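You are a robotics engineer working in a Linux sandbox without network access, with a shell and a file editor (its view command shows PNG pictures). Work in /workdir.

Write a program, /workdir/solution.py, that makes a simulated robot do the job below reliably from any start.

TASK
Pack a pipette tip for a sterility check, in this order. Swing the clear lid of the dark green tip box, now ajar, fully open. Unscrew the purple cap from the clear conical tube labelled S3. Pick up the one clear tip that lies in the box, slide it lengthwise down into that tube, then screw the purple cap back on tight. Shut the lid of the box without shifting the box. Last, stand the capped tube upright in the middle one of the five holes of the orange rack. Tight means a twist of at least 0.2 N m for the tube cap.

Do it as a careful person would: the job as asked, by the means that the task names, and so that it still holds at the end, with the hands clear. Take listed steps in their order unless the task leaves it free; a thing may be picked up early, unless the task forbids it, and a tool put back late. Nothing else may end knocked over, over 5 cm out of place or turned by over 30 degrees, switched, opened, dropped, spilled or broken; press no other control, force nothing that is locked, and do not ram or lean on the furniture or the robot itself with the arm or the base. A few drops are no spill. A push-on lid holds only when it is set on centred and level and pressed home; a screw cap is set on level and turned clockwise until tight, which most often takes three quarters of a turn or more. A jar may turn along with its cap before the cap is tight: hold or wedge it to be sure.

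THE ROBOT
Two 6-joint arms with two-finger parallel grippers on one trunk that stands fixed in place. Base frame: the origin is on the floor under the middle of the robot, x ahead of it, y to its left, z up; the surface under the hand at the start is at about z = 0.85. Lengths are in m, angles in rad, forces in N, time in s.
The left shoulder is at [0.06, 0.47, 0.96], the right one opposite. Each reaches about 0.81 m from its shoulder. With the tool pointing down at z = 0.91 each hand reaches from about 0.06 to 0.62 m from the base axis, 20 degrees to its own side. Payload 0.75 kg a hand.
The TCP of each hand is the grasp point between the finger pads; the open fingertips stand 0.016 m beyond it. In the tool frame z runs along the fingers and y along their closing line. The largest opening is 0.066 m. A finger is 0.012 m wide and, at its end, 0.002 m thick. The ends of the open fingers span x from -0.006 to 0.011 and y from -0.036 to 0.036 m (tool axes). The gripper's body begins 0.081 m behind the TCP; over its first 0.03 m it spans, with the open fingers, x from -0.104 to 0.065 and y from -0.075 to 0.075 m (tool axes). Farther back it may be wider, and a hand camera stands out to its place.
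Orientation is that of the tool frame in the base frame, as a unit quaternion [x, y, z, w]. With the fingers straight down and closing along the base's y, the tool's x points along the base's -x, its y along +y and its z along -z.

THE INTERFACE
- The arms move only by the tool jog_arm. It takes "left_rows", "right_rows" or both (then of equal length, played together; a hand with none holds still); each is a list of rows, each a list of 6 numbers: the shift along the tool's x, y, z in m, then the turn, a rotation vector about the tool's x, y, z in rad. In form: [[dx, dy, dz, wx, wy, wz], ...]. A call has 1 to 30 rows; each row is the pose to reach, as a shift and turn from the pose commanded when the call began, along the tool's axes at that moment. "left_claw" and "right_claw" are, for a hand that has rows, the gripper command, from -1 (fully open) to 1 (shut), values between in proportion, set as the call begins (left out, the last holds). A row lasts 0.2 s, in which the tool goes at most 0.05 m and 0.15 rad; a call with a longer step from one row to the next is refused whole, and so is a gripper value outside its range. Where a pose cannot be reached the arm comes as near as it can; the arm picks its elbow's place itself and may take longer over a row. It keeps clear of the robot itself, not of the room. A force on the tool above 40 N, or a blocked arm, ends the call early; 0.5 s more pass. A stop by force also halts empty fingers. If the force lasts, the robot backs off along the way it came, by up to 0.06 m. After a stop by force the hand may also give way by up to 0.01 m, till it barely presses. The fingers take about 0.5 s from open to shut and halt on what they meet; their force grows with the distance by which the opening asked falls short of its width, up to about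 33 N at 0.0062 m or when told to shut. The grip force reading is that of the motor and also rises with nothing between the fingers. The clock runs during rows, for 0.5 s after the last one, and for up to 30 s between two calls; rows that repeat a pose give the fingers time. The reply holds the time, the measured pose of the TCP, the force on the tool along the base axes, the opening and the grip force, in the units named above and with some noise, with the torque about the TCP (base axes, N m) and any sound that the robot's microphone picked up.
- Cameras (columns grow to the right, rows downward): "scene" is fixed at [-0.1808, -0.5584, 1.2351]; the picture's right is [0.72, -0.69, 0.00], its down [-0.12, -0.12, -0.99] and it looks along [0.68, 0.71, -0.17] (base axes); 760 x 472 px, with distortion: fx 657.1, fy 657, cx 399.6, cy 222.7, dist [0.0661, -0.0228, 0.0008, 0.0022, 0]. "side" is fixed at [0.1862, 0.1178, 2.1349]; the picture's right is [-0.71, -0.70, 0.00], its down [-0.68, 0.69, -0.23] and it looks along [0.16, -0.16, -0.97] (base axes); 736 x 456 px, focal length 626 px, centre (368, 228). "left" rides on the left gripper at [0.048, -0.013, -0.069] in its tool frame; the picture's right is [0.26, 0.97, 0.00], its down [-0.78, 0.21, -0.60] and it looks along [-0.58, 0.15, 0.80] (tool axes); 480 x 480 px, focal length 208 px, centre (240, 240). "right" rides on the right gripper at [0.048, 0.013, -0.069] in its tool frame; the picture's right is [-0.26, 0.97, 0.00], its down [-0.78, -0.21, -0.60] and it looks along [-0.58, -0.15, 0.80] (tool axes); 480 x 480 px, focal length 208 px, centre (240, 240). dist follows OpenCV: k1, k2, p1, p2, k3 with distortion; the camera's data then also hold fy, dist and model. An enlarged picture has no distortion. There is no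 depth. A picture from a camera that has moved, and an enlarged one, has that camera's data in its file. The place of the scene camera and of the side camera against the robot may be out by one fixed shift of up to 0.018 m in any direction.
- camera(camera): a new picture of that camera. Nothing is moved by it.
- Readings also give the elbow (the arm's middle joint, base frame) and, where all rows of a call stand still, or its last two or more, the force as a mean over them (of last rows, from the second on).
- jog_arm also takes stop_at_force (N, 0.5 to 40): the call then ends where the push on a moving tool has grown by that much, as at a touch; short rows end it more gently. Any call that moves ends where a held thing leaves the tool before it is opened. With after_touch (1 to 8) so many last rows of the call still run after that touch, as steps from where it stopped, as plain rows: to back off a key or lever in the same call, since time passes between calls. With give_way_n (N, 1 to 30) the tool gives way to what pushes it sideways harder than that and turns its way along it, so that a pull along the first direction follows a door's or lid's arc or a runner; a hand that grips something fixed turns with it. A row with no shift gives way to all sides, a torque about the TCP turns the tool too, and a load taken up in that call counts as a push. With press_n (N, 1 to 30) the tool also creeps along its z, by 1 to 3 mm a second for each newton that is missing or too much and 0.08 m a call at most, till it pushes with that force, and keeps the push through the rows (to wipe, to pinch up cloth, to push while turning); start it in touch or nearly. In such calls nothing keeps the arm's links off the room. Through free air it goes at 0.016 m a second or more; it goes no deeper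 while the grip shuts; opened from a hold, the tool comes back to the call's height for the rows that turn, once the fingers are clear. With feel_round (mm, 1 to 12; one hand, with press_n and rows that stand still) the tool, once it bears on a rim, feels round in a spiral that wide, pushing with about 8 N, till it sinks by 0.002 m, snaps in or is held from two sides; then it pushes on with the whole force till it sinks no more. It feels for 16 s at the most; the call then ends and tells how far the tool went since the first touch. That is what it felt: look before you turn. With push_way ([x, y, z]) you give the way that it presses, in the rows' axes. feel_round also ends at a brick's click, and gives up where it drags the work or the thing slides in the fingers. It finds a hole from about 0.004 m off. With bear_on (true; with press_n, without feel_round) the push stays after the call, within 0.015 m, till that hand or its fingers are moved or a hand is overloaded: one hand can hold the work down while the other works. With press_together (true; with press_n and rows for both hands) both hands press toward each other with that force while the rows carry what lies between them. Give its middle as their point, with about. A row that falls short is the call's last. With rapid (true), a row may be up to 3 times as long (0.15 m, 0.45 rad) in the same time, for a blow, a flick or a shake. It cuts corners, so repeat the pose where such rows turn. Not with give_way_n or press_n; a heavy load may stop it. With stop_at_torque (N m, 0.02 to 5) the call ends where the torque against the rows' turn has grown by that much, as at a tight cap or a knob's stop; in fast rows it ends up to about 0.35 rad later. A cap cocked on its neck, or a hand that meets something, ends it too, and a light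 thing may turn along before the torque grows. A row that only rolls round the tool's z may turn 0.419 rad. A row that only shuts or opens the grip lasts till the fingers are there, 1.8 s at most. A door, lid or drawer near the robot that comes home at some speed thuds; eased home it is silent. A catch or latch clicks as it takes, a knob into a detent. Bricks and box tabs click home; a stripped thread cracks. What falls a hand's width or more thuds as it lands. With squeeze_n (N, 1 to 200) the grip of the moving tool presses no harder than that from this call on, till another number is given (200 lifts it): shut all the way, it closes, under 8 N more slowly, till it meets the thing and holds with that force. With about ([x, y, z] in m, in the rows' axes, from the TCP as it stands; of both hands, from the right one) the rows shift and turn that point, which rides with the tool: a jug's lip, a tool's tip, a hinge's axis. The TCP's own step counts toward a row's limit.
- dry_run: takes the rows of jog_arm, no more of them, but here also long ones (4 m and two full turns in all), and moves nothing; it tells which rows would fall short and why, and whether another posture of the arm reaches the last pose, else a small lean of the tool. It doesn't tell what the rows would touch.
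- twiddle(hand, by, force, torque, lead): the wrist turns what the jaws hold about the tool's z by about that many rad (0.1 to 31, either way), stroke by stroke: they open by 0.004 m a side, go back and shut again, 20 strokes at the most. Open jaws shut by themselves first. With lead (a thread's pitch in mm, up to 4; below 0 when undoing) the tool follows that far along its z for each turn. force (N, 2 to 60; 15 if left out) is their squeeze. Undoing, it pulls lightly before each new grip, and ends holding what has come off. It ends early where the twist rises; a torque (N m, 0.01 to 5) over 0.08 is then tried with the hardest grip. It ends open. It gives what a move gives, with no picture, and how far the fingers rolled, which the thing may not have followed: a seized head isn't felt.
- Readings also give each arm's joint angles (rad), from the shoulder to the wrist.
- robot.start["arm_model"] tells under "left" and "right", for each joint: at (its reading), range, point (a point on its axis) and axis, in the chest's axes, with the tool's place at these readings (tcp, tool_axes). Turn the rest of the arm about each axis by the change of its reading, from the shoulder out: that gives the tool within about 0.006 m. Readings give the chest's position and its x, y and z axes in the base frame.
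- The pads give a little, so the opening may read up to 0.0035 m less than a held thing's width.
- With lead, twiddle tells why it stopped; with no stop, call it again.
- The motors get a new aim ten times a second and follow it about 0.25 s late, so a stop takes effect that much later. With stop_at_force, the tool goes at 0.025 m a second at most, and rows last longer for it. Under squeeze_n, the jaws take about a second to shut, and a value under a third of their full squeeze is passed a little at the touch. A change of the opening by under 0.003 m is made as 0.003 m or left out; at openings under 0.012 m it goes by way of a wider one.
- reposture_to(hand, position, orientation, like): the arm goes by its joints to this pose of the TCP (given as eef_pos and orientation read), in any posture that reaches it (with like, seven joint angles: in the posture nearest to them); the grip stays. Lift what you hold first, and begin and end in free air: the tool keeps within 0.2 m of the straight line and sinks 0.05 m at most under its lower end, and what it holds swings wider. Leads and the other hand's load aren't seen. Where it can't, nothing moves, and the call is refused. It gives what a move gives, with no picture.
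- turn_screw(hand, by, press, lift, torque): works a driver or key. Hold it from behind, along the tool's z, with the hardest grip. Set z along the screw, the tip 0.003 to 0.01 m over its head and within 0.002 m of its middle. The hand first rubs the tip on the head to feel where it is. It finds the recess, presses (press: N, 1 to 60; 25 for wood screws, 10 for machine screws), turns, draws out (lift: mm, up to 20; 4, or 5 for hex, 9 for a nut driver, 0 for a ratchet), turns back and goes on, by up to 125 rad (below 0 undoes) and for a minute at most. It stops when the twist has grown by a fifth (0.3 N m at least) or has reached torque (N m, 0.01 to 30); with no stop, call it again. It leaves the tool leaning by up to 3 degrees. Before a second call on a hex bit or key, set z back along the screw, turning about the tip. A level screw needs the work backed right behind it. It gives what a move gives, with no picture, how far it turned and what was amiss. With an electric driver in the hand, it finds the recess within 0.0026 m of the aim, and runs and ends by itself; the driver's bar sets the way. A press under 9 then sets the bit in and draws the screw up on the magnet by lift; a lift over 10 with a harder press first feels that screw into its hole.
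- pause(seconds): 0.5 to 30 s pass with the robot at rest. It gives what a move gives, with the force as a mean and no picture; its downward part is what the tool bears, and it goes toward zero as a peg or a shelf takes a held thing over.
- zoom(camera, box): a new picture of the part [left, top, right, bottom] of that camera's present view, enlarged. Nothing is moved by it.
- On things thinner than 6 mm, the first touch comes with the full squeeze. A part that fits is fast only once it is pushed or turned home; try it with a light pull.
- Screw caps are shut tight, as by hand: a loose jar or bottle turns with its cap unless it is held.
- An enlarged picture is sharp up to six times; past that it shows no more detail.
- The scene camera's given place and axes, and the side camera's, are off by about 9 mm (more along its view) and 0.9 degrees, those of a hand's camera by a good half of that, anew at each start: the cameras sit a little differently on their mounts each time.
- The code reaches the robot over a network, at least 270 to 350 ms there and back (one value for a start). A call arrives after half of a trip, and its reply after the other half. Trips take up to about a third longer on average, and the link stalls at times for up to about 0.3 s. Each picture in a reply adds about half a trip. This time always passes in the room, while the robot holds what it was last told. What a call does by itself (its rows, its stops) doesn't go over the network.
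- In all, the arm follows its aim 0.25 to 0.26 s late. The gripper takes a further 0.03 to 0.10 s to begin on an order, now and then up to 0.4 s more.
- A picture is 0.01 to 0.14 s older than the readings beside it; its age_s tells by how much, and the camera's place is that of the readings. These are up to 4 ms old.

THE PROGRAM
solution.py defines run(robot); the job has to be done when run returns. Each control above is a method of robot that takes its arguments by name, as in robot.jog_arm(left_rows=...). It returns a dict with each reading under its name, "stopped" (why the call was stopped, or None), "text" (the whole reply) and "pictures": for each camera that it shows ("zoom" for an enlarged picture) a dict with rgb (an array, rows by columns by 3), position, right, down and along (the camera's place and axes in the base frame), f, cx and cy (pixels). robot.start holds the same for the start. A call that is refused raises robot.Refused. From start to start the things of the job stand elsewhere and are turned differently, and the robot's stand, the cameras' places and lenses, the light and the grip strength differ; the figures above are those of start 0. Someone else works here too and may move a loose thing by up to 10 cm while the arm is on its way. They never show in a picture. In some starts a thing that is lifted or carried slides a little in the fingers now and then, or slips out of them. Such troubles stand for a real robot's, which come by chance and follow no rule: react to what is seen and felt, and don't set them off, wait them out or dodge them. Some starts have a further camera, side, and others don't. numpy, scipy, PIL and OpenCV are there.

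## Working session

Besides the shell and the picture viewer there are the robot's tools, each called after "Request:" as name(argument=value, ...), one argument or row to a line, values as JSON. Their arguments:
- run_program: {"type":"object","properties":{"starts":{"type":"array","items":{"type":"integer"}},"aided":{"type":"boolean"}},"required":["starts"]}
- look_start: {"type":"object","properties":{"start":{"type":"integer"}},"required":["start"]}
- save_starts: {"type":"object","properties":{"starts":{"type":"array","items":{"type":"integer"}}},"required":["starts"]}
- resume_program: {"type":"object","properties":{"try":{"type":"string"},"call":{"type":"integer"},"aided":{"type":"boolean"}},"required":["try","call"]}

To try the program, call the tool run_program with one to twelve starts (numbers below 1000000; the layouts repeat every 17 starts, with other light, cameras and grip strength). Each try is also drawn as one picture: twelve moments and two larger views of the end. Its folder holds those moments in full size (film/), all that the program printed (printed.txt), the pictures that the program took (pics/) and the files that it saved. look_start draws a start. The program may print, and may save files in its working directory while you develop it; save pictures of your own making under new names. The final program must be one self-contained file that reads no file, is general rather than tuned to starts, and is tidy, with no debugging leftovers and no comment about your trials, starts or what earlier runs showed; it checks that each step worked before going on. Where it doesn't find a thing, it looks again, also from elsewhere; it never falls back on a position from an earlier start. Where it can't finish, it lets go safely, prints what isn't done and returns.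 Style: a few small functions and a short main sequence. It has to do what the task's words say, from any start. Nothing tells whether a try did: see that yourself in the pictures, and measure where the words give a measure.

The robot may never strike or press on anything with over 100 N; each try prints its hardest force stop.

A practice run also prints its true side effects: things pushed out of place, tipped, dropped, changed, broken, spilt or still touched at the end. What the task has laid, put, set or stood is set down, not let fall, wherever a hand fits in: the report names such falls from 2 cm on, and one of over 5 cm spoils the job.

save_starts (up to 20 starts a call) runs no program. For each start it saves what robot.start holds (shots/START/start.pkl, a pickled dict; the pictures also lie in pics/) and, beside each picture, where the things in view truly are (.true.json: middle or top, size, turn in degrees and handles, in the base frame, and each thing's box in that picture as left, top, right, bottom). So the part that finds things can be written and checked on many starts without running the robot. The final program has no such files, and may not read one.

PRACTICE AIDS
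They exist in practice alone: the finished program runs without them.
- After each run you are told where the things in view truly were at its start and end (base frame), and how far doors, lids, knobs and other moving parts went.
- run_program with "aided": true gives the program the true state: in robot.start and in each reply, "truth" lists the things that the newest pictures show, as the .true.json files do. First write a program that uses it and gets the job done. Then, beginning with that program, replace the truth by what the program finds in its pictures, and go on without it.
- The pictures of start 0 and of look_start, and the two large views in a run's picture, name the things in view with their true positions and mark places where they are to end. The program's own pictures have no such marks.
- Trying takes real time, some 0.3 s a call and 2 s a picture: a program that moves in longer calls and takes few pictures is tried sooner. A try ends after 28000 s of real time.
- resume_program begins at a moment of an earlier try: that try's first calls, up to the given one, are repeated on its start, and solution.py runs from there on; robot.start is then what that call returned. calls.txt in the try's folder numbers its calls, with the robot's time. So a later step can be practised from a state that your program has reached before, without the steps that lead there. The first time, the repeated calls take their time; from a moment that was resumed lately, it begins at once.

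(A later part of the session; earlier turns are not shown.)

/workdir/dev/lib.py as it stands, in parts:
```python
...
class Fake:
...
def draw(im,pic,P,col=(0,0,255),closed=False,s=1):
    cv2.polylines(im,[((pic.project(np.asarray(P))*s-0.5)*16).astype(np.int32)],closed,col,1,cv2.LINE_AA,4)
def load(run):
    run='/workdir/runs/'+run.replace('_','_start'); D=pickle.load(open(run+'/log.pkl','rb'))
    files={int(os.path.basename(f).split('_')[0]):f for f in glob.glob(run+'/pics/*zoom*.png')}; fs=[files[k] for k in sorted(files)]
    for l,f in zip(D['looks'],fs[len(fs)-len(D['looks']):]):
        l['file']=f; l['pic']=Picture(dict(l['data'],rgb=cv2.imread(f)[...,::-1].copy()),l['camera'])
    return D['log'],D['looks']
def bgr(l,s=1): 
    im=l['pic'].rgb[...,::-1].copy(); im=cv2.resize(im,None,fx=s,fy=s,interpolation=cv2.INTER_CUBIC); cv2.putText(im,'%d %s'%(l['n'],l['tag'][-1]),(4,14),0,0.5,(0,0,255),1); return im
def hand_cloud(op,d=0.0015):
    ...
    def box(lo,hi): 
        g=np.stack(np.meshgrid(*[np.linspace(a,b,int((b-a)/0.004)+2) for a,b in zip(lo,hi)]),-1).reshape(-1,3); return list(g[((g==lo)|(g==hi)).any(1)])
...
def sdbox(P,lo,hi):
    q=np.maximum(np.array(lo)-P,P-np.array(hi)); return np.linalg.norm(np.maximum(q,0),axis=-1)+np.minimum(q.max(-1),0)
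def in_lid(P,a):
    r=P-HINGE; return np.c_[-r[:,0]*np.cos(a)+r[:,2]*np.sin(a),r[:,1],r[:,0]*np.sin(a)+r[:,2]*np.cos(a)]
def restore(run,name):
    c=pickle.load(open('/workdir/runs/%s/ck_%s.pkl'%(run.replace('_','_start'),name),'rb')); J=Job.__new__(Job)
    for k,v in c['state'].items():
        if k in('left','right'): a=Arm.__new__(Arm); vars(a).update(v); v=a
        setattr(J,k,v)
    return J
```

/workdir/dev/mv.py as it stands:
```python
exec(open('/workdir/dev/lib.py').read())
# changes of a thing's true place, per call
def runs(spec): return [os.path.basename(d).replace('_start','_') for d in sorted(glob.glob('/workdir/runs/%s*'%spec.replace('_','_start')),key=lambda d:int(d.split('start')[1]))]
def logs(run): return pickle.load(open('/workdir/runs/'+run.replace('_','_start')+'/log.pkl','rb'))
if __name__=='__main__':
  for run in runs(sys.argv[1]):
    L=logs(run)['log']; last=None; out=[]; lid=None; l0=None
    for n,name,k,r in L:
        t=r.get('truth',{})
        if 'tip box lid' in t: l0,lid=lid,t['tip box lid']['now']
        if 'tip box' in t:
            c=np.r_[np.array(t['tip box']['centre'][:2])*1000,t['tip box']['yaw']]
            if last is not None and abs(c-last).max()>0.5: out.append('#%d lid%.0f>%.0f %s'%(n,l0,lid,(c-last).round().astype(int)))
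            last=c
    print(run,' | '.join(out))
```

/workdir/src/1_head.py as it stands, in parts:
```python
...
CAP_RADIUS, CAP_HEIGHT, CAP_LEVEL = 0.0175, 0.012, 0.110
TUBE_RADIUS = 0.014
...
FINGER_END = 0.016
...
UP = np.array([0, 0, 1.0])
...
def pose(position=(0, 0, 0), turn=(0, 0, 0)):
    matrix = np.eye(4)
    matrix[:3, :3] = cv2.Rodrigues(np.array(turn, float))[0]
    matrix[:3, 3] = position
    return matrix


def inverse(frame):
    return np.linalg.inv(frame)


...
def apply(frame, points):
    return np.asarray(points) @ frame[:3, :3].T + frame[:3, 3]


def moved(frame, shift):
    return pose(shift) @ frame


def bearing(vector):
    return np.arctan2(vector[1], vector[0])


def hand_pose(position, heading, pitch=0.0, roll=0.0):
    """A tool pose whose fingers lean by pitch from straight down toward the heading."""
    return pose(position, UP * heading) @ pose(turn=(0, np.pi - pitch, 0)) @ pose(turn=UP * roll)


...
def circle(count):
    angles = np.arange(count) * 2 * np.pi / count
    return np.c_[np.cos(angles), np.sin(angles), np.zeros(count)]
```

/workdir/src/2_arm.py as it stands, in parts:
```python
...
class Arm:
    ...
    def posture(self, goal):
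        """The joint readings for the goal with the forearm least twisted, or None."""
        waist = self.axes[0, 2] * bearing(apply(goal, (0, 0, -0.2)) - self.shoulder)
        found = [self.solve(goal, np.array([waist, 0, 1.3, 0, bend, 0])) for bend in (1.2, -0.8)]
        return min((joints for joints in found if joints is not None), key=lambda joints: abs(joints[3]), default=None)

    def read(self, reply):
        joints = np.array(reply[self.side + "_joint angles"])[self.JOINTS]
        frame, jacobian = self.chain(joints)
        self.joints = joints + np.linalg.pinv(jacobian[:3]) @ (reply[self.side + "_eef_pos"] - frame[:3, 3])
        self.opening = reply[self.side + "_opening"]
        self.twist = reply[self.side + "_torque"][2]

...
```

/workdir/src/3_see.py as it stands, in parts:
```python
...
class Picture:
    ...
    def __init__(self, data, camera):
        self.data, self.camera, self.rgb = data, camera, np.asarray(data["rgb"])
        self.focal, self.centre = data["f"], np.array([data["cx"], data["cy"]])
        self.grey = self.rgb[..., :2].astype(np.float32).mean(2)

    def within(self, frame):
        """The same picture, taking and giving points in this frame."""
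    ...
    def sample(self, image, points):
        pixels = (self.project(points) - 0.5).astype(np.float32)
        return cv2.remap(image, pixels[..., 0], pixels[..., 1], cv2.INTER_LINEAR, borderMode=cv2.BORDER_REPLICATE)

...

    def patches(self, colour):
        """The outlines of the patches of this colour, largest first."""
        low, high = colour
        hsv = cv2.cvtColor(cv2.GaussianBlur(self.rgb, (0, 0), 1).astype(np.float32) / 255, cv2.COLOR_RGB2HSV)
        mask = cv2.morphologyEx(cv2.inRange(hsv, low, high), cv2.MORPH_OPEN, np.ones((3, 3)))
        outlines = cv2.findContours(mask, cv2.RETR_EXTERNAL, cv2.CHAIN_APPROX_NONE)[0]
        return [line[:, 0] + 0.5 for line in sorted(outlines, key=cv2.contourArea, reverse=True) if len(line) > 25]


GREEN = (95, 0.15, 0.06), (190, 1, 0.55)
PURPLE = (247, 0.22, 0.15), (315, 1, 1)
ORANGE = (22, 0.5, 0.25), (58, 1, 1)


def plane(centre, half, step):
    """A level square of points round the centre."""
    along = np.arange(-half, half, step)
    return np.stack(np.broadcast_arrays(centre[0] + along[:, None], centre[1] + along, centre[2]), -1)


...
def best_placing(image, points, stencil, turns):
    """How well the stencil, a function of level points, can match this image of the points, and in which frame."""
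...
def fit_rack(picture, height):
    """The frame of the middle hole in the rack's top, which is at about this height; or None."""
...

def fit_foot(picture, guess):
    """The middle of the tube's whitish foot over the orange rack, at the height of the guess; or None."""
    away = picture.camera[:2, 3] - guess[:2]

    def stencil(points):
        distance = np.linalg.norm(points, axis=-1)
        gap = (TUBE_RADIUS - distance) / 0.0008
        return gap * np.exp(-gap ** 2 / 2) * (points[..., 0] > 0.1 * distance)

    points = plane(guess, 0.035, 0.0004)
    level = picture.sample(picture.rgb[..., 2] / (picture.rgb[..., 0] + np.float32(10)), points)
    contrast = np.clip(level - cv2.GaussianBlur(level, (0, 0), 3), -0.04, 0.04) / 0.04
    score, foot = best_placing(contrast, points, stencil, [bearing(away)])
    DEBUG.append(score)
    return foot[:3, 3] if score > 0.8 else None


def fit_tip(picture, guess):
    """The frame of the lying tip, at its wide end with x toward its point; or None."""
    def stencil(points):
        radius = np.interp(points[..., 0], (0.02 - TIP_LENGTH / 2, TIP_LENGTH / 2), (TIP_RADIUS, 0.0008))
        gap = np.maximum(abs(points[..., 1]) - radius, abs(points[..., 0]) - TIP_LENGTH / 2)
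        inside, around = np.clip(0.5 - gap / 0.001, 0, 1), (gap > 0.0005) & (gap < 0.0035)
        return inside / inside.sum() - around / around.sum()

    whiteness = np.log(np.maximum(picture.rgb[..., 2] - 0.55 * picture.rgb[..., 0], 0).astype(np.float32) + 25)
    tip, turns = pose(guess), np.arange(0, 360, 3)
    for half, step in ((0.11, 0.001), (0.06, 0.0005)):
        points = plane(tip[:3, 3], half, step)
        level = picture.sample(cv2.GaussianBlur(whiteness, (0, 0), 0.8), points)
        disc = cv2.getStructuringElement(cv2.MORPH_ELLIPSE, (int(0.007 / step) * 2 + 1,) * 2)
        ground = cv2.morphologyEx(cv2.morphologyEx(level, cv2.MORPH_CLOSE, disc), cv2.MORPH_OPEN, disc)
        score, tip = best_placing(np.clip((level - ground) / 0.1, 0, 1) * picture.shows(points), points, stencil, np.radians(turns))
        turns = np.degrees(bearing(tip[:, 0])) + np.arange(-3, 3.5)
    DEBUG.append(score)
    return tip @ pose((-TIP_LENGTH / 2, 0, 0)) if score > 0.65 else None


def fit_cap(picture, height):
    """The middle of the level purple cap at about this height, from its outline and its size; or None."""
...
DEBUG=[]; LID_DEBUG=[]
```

```bash
cd /workdir; python3 - <<'E'
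import re
s=open('src/3_see.py').read()
s=s.replace('''    def patches(self, colour):
        """The outlines of the patches of this colour, largest first."""
        low, high = colour
        hsv = cv2.cvtColor(cv2.GaussianBlur(self.rgb, (0, 0), 1).astype(np.float32) / 255, cv2.COLOR_RGB2HSV)
        mask = cv2.morphologyEx(cv2.inRange(hsv, low, high), cv2.MORPH_OPEN, np.ones((3, 3)))
''','''    def patches(self, colour):
        """The outlines of the patches of this colour, largest first."""
        mask = cv2.morphologyEx(colour(self.smooth).astype(np.uint8), cv2.MORPH_OPEN, np.ones((3, 3)))
''')
s=s.replace('''        self.grey = self.rgb[..., :2].astype(np.float32).mean(2)
''','''        self.grey = self.rgb[..., :2].astype(np.float32).mean(2)
        self.smooth = cv2.GaussianBlur(self.rgb.astype(np.float32), (0, 0), 1)
''')
s=s.replace('''GREEN = (95, 0.15, 0.06), (190, 1, 0.55)
PURPLE = (247, 0.22, 0.15), (315, 1, 1)
ORANGE = (22, 0.5, 0.25), (58, 1, 1)
''','''def green(rgb):
    return cv2.inRange(cv2.cvtColor(rgb / 255, cv2.COLOR_RGB2HSV), (95, 0.15, 0.06), (190, 1, 0.55))


def orange(rgb):
    return cv2.inRange(cv2.cvtColor(rgb / 255, cv2.COLOR_RGB2HSV), (22, 0.5, 0.25), (58, 1, 1))


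def purple(rgb):
    """Red and blue both outweigh green; their product does so in warm and in cold light alike."""
    red, blue = np.moveaxis(np.log((rgb[..., ::2] + 12) / (rgb[..., 1:2] + 12)), -1, 0)
    return (red + blue > 0.27) & (red > 0) & (blue > 0.02) & (red - blue < 0.35)
''')
s=s.replace('PURPLE','purple').replace('ORANGE','orange').replace('GREEN','green')
old=s[s.index('def fit_foot'):s.index('def fit_tip')]
new='''def fit_arc(picture, image, guess, radius):
    """The middle of the level disc, brighter than its ground, whose near edge shows best, and how well."""
    def stencil(points):
        distance = np.linalg.norm(points, axis=-1)
        gap = (radius - distance) / 0.0008
        return gap * np.exp(-gap ** 2 / 2) * (points[..., 0] > 0.1 * distance)

    points = plane(guess, 0.035, 0.0004)
    level = picture.sample(image.astype(np.float32), points)
    contrast = np.clip(level - cv2.GaussianBlur(level, (0, 0), 3), -0.04, 0.04) / 0.04
    score, disc = best_placing(contrast, points, stencil, [bearing(picture.camera[:3, 3] - guess)])
    return disc[:3, 3], score


def fit_foot(picture, guess):
    """The middle of the tube's whitish foot over the orange rack, at the height of the guess; or None."""
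    foot, score = fit_arc(picture, picture.rgb[..., 2] / (picture.rgb[..., 0] + 10.0), guess, TUBE_RADIUS)
    return foot if score > 0.8 else None


def fit_cap_on_rim(picture, mouth):
    """From below: the level shift that would bring the cap, which bears on the rim, over the mouth; or None."""
    mask = purple(picture.smooth)
    mouth, mouth_score = fit_arc(picture, ~mask, mouth, TUBE_RADIUS)
    cap, cap_score = fit_arc(picture, mask, mouth + UP * CAP_HEIGHT, CAP_RADIUS)
    DEBUG.append((mouth_score, cap_score))
    return (mouth - cap) * (1, 1, 0) if min(mouth_score, cap_score) > 0.5 else None


'''
s=s.replace(old,new)
open('src/3_see.py','w').write(s)
s=open('src/5_find.py').read(); s=s.replace('PURPLE','purple').replace('ORANGE','orange').replace('GREEN','green'); open('src/5_find.py','w').write(s)
E
cat > dev/t19.py <<'E'
exec(open('/workdir/dev/mv.py').read().split("if __name__")[0])
ims=[]
for run in runs('016'):
    L,looks=load(run)
    for l in [l for l in looks if l['tag'][-1]=='set_cap_on_tube' and l['side']=='left']:
        p=l['pic']; seat=apply(l['tool'],l['job']['seat_in_hand']); t=l['truth']; d=np.array(t['tube cap']['centre'])-t['sample tube']['centre']
        gap=d[2]-0.0625; mask=purple(p.smooth)
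        m,ms=fit_arc(p,~mask,seat+UP*0.003,TUBE_RADIUS); c,cs=fit_arc(p,mask,m+UP*(CAP_HEIGHT+gap),CAP_RADIUS)
        print(run,'true',(d*1000).round(),t['sample tube']['tilt'],t['tube cap']['tilt'],'seen',((c-m)[:2]*1000).round(1),'%.2f %.2f'%(ms,cs))
        im=bgr(l); im[mask]=im[mask]//2+np.uint8([0,90,0]); draw(im,p,m+circle(60)*TUBE_RADIUS,closed=True); draw(im,p,c+circle(60)*CAP_RADIUS,(255,255,0),closed=True); ims.append(cv2.resize(im[100:],(320,253)))
while len(ims)%5: ims.append(ims[0]*0)
cv2.imwrite('v/a.png',np.vstack([np.hstack(ims[i:i+5]) for i in range(0,len(ims),5)]))
E
python3 dev/t19.py
```

```text
016_102 true [ 0. -1. 67.] 1 0 seen [ 1.4 -0.6] 1.96 1.06
016_104 true [ 2. -1. 67.] 1 0 seen [ 1. -1.] 1.48 1.12
016_106 true [ 0.  0. 69.] 1 0 seen [ 0.2 -0.6] 2.06 1.09
016_107 true [-1.  0. 69.] 0 0 seen [ 0.2 -0.6] 1.54 1.20
016_110 true [ 0.  0. 67.] 1 0 seen [ 0.2 -1. ] 1.52 1.13
016_112 true [ 0.  2. 67.] 0 0 seen [1.4 1.4] 1.80 1.14
016_112 true [ 4.  3. 68.] 0 4 seen [5.  2.2] 1.35 1.20
016_112 true [ 2.  5. 66.] 0 5 seen [3.8 5.8] 1.03 1.19
016_112 true [-1.  5. 68.] 0 4 seen [0.2 4.2] 1.59 1.18
016_112 true [-1.  3. 68.] 0 5 seen [-0.2  2.2] 1.85 1.16
016_112 true [-1.  1. 65.] 0 5 seen [-0.6  0.2] 2.00 1.09
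016_112 true [ 2.  1. 67.] 0 5 seen [ 2.6 -0.2] 1.82 1.16
016_114 true [ 0. -3. 71.] 1 0 seen [ 0.6 -3. ] 1.58 0.89
016_115 true [ 0. -4. 69.] 2 1 seen [ 0.6 -2.2] 1.95 1.04
016_116 true [-1. -2. 69.] 1 0 seen [-0.2 -1.4] 2.03 1.19
016_122 true [ 0.  1. 69.] 0 0 seen [0.6 0.2] 1.93 1.10
016_122 true [ 4.  2. 68.] 0 1 seen [4.2 1.8] 1.53 1.06
016_122 true [ 2.  4. 67.] 0 1 seen [3.4 4.6] 1.15 1.06
016_128 true [ 0. -3. 68.] 1 0 seen [ 0.2 -2.2] 1.44 1.02
```

View /workdir/v/a.png

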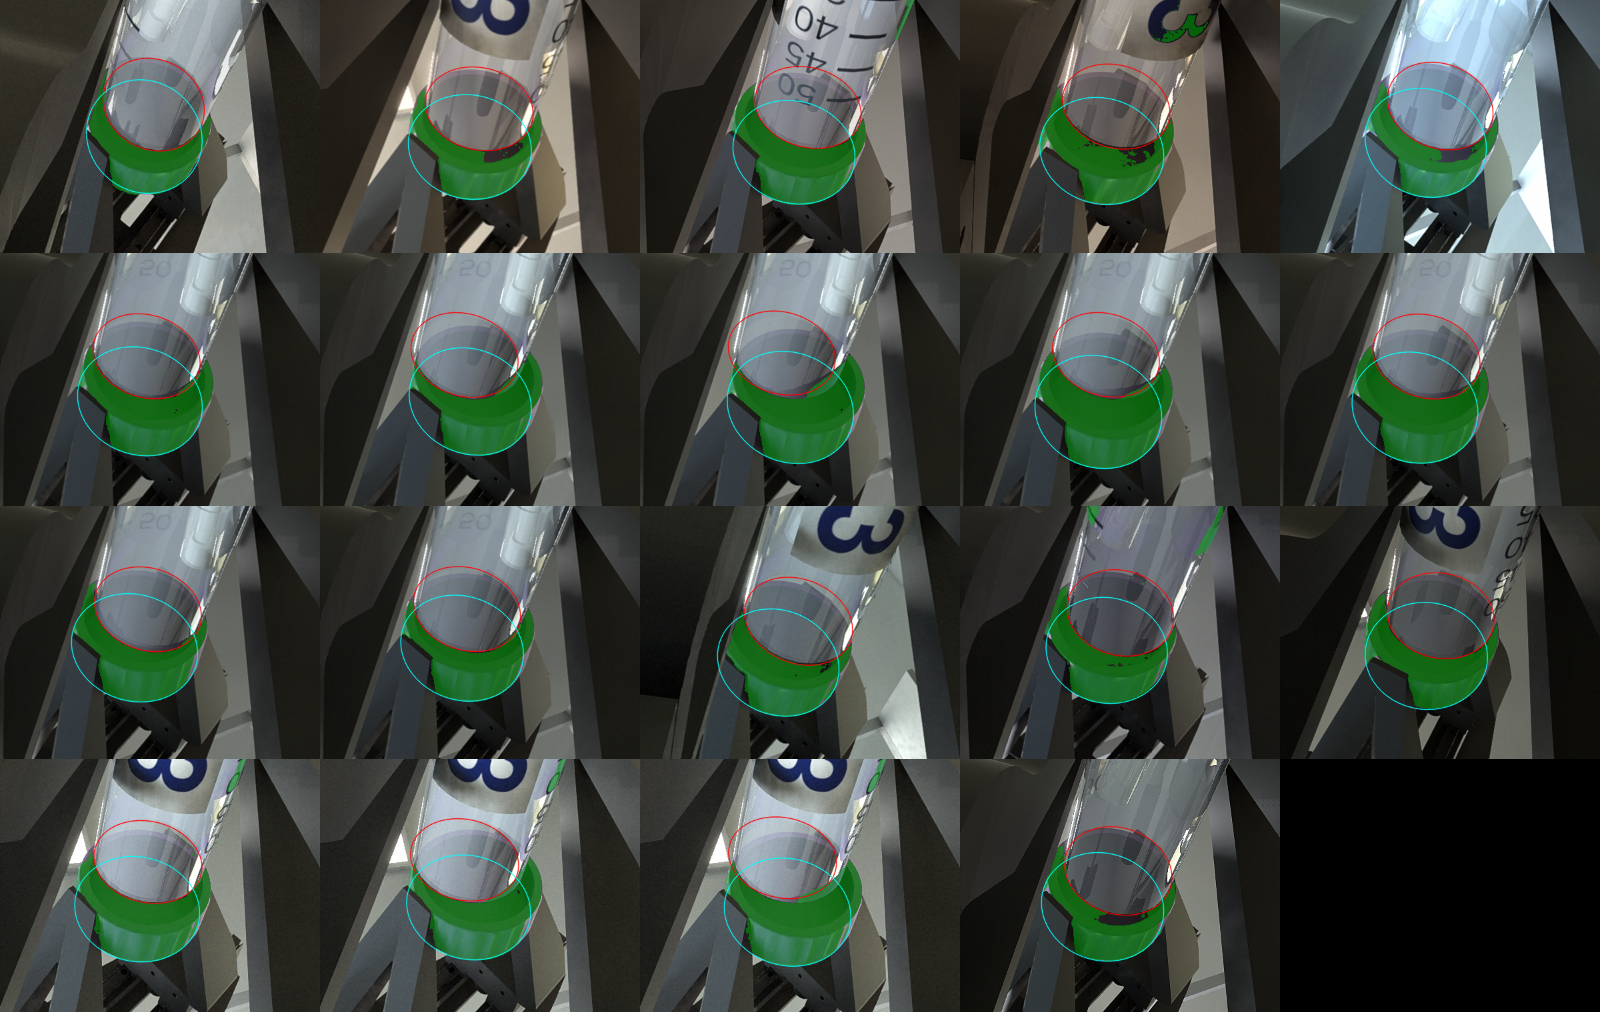

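```bash
cd /workdir; cat > dev/t20.py <<'E'
exec(open('/workdir/dev/mv.py').read().split("if __name__")[0])
new=purple
def old(rgb): return cv2.inRange(cv2.cvtColor(rgb/255,cv2.COLOR_RGB2HSV),(247,0.22,0.15),(315,1,1))
R={}
for run in runs('014')+runs('016'):
    L,looks=load(run)
    for l in looks:
        if l['tag'][-1] not in('find_cap','spot') or 'find_rack' in l['tag'] or 'find_box' in l['tag']: continue
        t=np.array(l['truth']['tube cap']['centre']); h=l['job']['box'][2,3]-0.94+t[2]; res=[]
        for purple in(old,new):
            DEBUG.clear(); c=fit_cap(l['pic'],h); res.append((c,DEBUG[0] if DEBUG else np.nan))
        kind=(l['side'],[x for x in l['tag'] if x not in('find_cap','attempt','drive')][-2:][0] if 'take_cap' in l['tag'] else l['tag'][-2],'take' if 'take_cap' in l['tag'] else '')
        if res[0][0] is None or res[1][0] is None: print(run,l['n'],kind,res); continue
        ray=res[0][0]-l['pic'].camera[:3,3]; ray/=np.linalg.norm(ray); d=(res[1][0]-res[0][0])*1000
        R.setdefault(kind,[]).append([res[0][1],res[1][1],d@ray,np.linalg.norm(d-(d@ray)*ray),(res[0][0][2]-h)*1000,(res[1][0][2]-h)*1000])
for k,v in R.items(): v=np.array(v); print(k,len(v),'mean',v.mean(0).round(2),'std',v.std(0).round(2),'max',v[:,:2].max(0).round(2))
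E
python3 dev/t20.py
```

```text
014_0 61 ('left', 'search', '') [(None, np.float64(2.9195581918271793)), (None, np.float64(2.823975849599801))]
014_1 65 ('left', 'search', '') [(None, np.float64(13.694390658388249)), (None, np.float64(4.785184891264414))]
014_3 54 ('left', 'search', '') [(None, np.float64(5.181840169274603)), (None, np.float64(3.08268562630003))]
014_6 73 ('left', 'search', '') [(None, np.float64(2.9011848337306088)), (None, np.float64(3.352027475731528))]
014_8 53 ('left', 'search', '') [(None, np.float64(3.628921356733425)), (None, np.float64(3.9041577253236093))]
014_13 57 ('left', 'search', '') [(None, np.float64(8.68713084118315)), (None, np.float64(8.423865001411171))]
016_102 63 ('left', 'search', '') [(None, np.float64(1.3005637310396767)), (None, np.float64(1.3370425213397765))]
016_112 57 ('left', 'search', '') [(None, np.float64(5.21541614021232)), (None, np.float64(5.7284342419958225))]
016_115 58 ('left', 'search', '') [(None, np.float64(7.230142084369844)), (None, np.float64(4.673863133339603))]
016_118 101 ('left', 'hold_tube', '') [(None, np.float64(1.5056587965666923)), (array([ 0.3008, -0.0227,  0.9624]), np.float64(0.1788102298893207))]
016_118 103 ('left', 'search', '') [(None, np.float64(1.7772053244929396)), (array([ 0.301 , -0.0228,  0.9625]), np.float64(0.15639105353180693))]
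016_118 125 ('left', 'hold_tube', '') [(None, np.float64(1.3603913488942148)), (array([ 0.3007, -0.0227,  0.9621]), np.float64(0.1836709643099388))]
016_118 138 ('left', 'hold_tube', '') [(None, np.float64(2.2282543865077673)), (array([ 0.301 , -0.0229,  0.9623]), np.float64(0.21872440507585308))]
016_118 140 ('left', 'search', '') [(None, np.float64(1.399206702284004)), (array([ 0.301 , -0.023 ,  0.9623]), np.float64(0.21046533653817412))]
016_118 157 ('left', 'hold_tube', '') [(None, np.float64(1.4218619590328427)), (array([ 0.3008, -0.0228,  0.9624]), np.float64(0.1852046176998746))]
016_122 54 ('left', 'search', '') [(None, np.float64(1.126938505911995)), (None, np.float64(1.1981209986531738))]
016_122 239 ('right', 'set_cap_on_tube', 'take') [(None, nan), (None, nan)]
016_122 241 ('right', 'search', 'take') [(None, np.float64(2.2956115129999604)), (None, np.float64(2.273796412501315))]
016_122 246 ('right', 'search', 'take') [(None, np.float64(16.35998901986384)), (None, np.float64(17.80284293213705))]
('left', 'search', '') 27 mean [ 0.2   0.13 -2.03  0.12 -1.7  -0.68] std [0.19 0.09 2.54 0.31 2.69 1.34] max [0.95 0.53]
('left', 'bring_tube_near', 'take') 17 mean [ 0.12  0.1  -0.53  0.04 -1.18 -0.74] std [0.03 0.01 0.24 0.02 0.57 0.55] max [0.21 0.13]
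('left', 'bring_tube_near', '') 17 mean [ 0.12  0.1  -0.58  0.03 -1.43 -0.94] std [0.03 0.02 0.26 0.02 0.44 0.5 ] max [0.17 0.15]
('left', 'hold_tube', '') 23 mean [ 0.27  0.19 -1.21  0.08  1.35  0.86] std [0.1  0.03 0.93 0.08 0.94 0.88] max [0.55 0.26]
('right', 'unscrew_cap', 'take') 34 mean [ 0.27  0.19 -0.83  0.08 -1.66 -0.9 ] std [0.12 0.07 0.46 0.08 1.17 1.11] max [0.66 0.36]
('right', 'lay_cap_down', '') 23 mean [ 0.09  0.08 -0.69  0.03 -1.38 -0.73] std [0.02 0.02 0.19 0.01 0.7  0.74] max [0.13 0.12]
('right', 'set_cap_on_tube', 'take') 23 mean [ 0.08  0.08 -0.71  0.03 -1.37 -0.71] std [0.02 0.01 0.17 0.01 0.64 0.7 ] max [0.13 0.13]
('left', 'stand_tube_in_rack', 'take') 24 mean [ 0.11  0.1  -0.49  0.03 -1.67 -1.26] std [0.02 0.02 0.19 0.02 0.59 0.59] max [0.17 0.15]
('left', 'stand_tube_in_rack', '') 20 mean [ 0.1   0.08 -0.9   0.04 -2.18 -1.42] std [0.03 0.02 0.21 0.02 1.08 1.01] max [0.16 0.11]
('right', 'search', 'take') 1 mean [ 0.06  0.07 -1.86  0.    0.94  2.73] std [0. 0. 0. 0. 0. 0.] max [0.06 0.07]
```

```bash
cd /workdir; cat > dev/t21.py <<'E'
exec(open('/workdir/dev/mv.py').read().split("if __name__")[0])
for run in runs('016'):
    try: J=restore(run,'release_tube')
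    except Exception: continue
    A=J.left; t=J.box@hand_pose((-0.03,0.025,0.007),radians(-80),radians(50))@pose((0,0,-FINGER_END)); g=moved(t,UP*0.035)
    print(run,A.errors[6:9],J.right.errors[6:9],'dist %.3f own %.3f'%(np.linalg.norm(apply(g,(0,0,-0.2))-A.shoulder),np.linalg.norm(apply(g,(0,0,-0.2))-A.errors[6:9]-A.shoulder)),np.degrees(A.posture(g)).round(), apply(inverse(J.box),J.cap))
C=hand_cloud(0.004)
for y,h,p in((0.025,-80,50),(0.04,-80,50),(0.05,-80,50),(0.05,-80,55),(0.05,-76,55),(0.05,-80,60),(0.04,-80,57),(0.04,-85,60)):
    t=hand_pose((-0.03,y,0.007),radians(h),radians(p))@pose((0,0,-FINGER_END)); P=apply(t,C); g=pose((0.42,-0.2,0.94))@t
    print(y,h,p,[round(np.linalg.norm(apply(moved(g,UP*k),(0,0,-0.2))-A.shoulder),3) for k in(0,0.035)],'low %.4f'%P[:,2].min(),'tube %.3f'%min(np.hypot(np.maximum(np.hypot(P[:,0]+0.115,P[:,1]-y)-0.0175,0),np.maximum(P[:,2]-0.026,0)).min() for y in np.arange(-0.05,0.25,0.01)),'lid %.3f'%sdbox(in_lid(P,radians(60)),(0,-0.0645,0),(0.098,0.0645,0.032)).min())
for run in runs('014')+runs('016'):
    L,looks=load(run); first=None
    for l in looks:
        if 'stand_tube_in_rack' not in l['tag']: continue
        if l['tag'][-1]=='spot' and 'find_rack' in l['tag']: first=fit_rack(l['pic'],l['job']['box'][2,3]-0.035)
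        elif l['tag'][-1]=='stand_tube_in_rack' and first is not None and l['data']['f']<700:
            DEBUG.clear(); r=fit_rack(l['pic'],first[2,3]); print(run,l['n'],np.round(DEBUG,2).ravel(),None if r is None else ((r-first)[:3,3]*1000).round(1))
E
python3 dev/t21.py
```

```text
016_102 [-0.0006 -0.0021 -0.0006] [-0. -0. -0.] dist 0.550 own 0.549 [ 55.  37.  61.  31.  38. -40.] [-0.1315  0.1359  0.0218]
016_104 [ 0.0152 -0.0023  0.0011] [-0. -0.  0.] dist 0.559 own 0.549 [ 55.  37.  61.  33.  38. -41.] [-0.1323  0.1111  0.0192]
016_106 [-0.0315  0.0016 -0.0055] [-0. -0.  0.] dist 0.573 own 0.592 [ 55.  51.  36.  29.  50. -30.] [-0.133   0.1747  0.0192]
016_107 [ 0.0058 -0.0025  0.001 ] [0. 0. 0.] dist 0.585 own 0.580 [ 49.  46.  45.  34.  48. -41.] [-0.1301  0.0696  0.0201]
016_110 [0.0178 0.0011 0.0019] [ 0. -0.  0.] dist 0.563 own 0.553 [ 56.  38.  59.  29.  40. -44.] [-0.1308  0.128   0.0201]
016_112 [-0.0024 -0.0021 -0.001 ] [-0. -0.  0.] dist 0.553 own 0.552 [ 53.  37.  60.  34.  41. -41.] [-0.1297  0.131   0.0191]
016_114 [0.0083 0.0013 0.0016] [-0. -0. -0.] dist 0.551 own 0.547 [ 55.  37.  61.  31.  37. -39.] [-0.1295  0.1318  0.0217]
016_115 [-0.0059 -0.0051  0.    ] [-0. -0.  0.] dist 0.550 own 0.549 [ 53.  37.  61.  37.  40. -39.] [-0.1328  0.1412  0.0202]
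016_116 [-0.0316  0.0065 -0.0023] [ 0. -0. -0.] dist 0.519 own 0.547 [ 40.  36.  62.  40.  47. -57.] [-0.1296 -0.0337  0.0206]
016_128 [-0.008   0.0052 -0.0018] [ 0. -0.  0.] dist 0.537 own 0.546 [ 56.  36.  63.  30.  34. -44.] [-0.1326  0.1029  0.0195]
0.025 -80 50 [np.float64(0.582), np.float64(0.591)] low 0.0001 tube 0.019 lid 0.008
0.04 -80 50 [np.float64(0.57), np.float64(0.579)] low 0.0001 tube 0.019 lid 0.013
0.05 -80 50 [np.float64(0.562), np.float64(0.57)] low 0.0001 tube 0.019 lid 0.020
0.05 -80 55 [np.float64(0.548), np.float64(0.556)] low -0.0004 tube 0.014 lid 0.025
0.05 -76 55 [np.float64(0.544), np.float64(0.552)] low -0.0004 tube 0.009 lid 0.027
0.05 -80 60 [np.float64(0.536), np.float64(0.543)] low -0.0032 tube 0.003 lid 0.029
0.04 -80 57 [np.float64(0.551), np.float64(0.559)] low -0.0005 tube 0.010 lid 0.019
0.04 -85 60 [np.float64(0.552), np.float64(0.559)] low -0.0032 tube 0.003 lid 0.019
014_0 292 [0.04 0.79 0.08] [-0.1  0.4 -0.1]
014_0 293 [0.02 0.36 0.05 0.02 0.37 0.05] None
014_1 289 [0.04 0.81 0.12] [-0.  -0.5  0.2]
014_1 290 [0.01 0.67 0.32] [ 43.3 -78.   -1.1]
014_3 265 [0.04 0.8  0.07] [-0.   0.3 -0.4]
014_3 266 [0.01 0.39 0.41] None
014_3 302 [0.04 0.8  0.08] [-0.1  0.3 -0. ]
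014_3 303 [0.01 0.34 0.15] None
014_5 273 [0.03 0.63 0.1 ] None
014_5 274 [0.01 0.8  0.52 0.01 0.69 0.52] None
014_5 278 [0.02 0.45 0.04] None
014_6 301 [0.02 0.51 0.14] None
014_6 302 [0.01 0.78 0.57] None
014_6 304 [0.02 0.43 0.05 0.02 0.43 0.05] None
014_6 336 [0.03 0.63 0.14] None
014_6 337 [0.01 0.49 0.64 0.01 0.72 0.53] None
014_6 340 [0.02 0.43 0.05 0.02 0.43 0.05] None
014_7 267 [0.03 0.7  0.23] [ 1.3  0.6 -3.2]
014_7 268 [0.01 0.33 0.25 0.01 0.    inf] None
014_8 279 [0.04 0.83 0.09] [ 0.1 -0.2  0.1]
014_8 280 [0.01 0.3  0.05 0.02 0.3  0.05] None
014_9 289 [0.03 0.71 0.13] [ 0.   0.3 -0.2]
014_9 290 [0.01 0.4  0.16 0.01 0.39 0.18] None
014_9 324 [0.03 0.73 0.1 ] [-0.2  0.3  0. ]
014_9 325 [0.01 0.    inf 0.01 0.    inf] None
014_11 304 [0.03 0.65 0.09] [-0.3  0.9  0. ]
014_11 305 [0.01 0.34 0.24 0.01 0.34 0.24] None
014_13 289 [0.03 0.78 0.09] [-0.1  0.1 -0.1]
014_13 290 [0.01 0.    inf 0.01 0.    inf] None
014_14 289 [0.03 0.6  0.09 0.01 0.4  0.48] None
014_14 290 [0.01 0.32 0.37 0.01 0.33 0.37] None
014_14 293 [0.02 0.38 0.05 0.02 0.38 0.05] None
014_15 277 [0.03 0.67 0.11] [-0.2  0.3 -0.1]
014_15 278 [0.01 0.31 0.05 0.01 0.31 0.05] None
016_102 323 [0.04 0.72 0.07] [-0.1  0.  -0.1]
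016_104 324 [0.03 0.77 0.11] [ 0.1  0.2 -0.2]
016_107 320 [0.03 0.83 0.11] [-0.2  0.2 -0.2]
016_110 313 [0.03 0.67 0.1 ] [-0.1 -0.  -0.1]
016_112 350 [0.03 0.71 0.1 ] [ 0.1  0.2 -0.2]
016_114 310 [0.04 0.77 0.09] [-0.   0.  -0.3]
016_115 320 [0.04 0.86 0.08] [ 0.5 -0.2 -0.1]
016_116 319 [0.03 0.65 0.09] [-0.2 -0.2  0.2]
016_128 321 [0.04 0.83 0.08] [-0.2  0.1  0. ]
```

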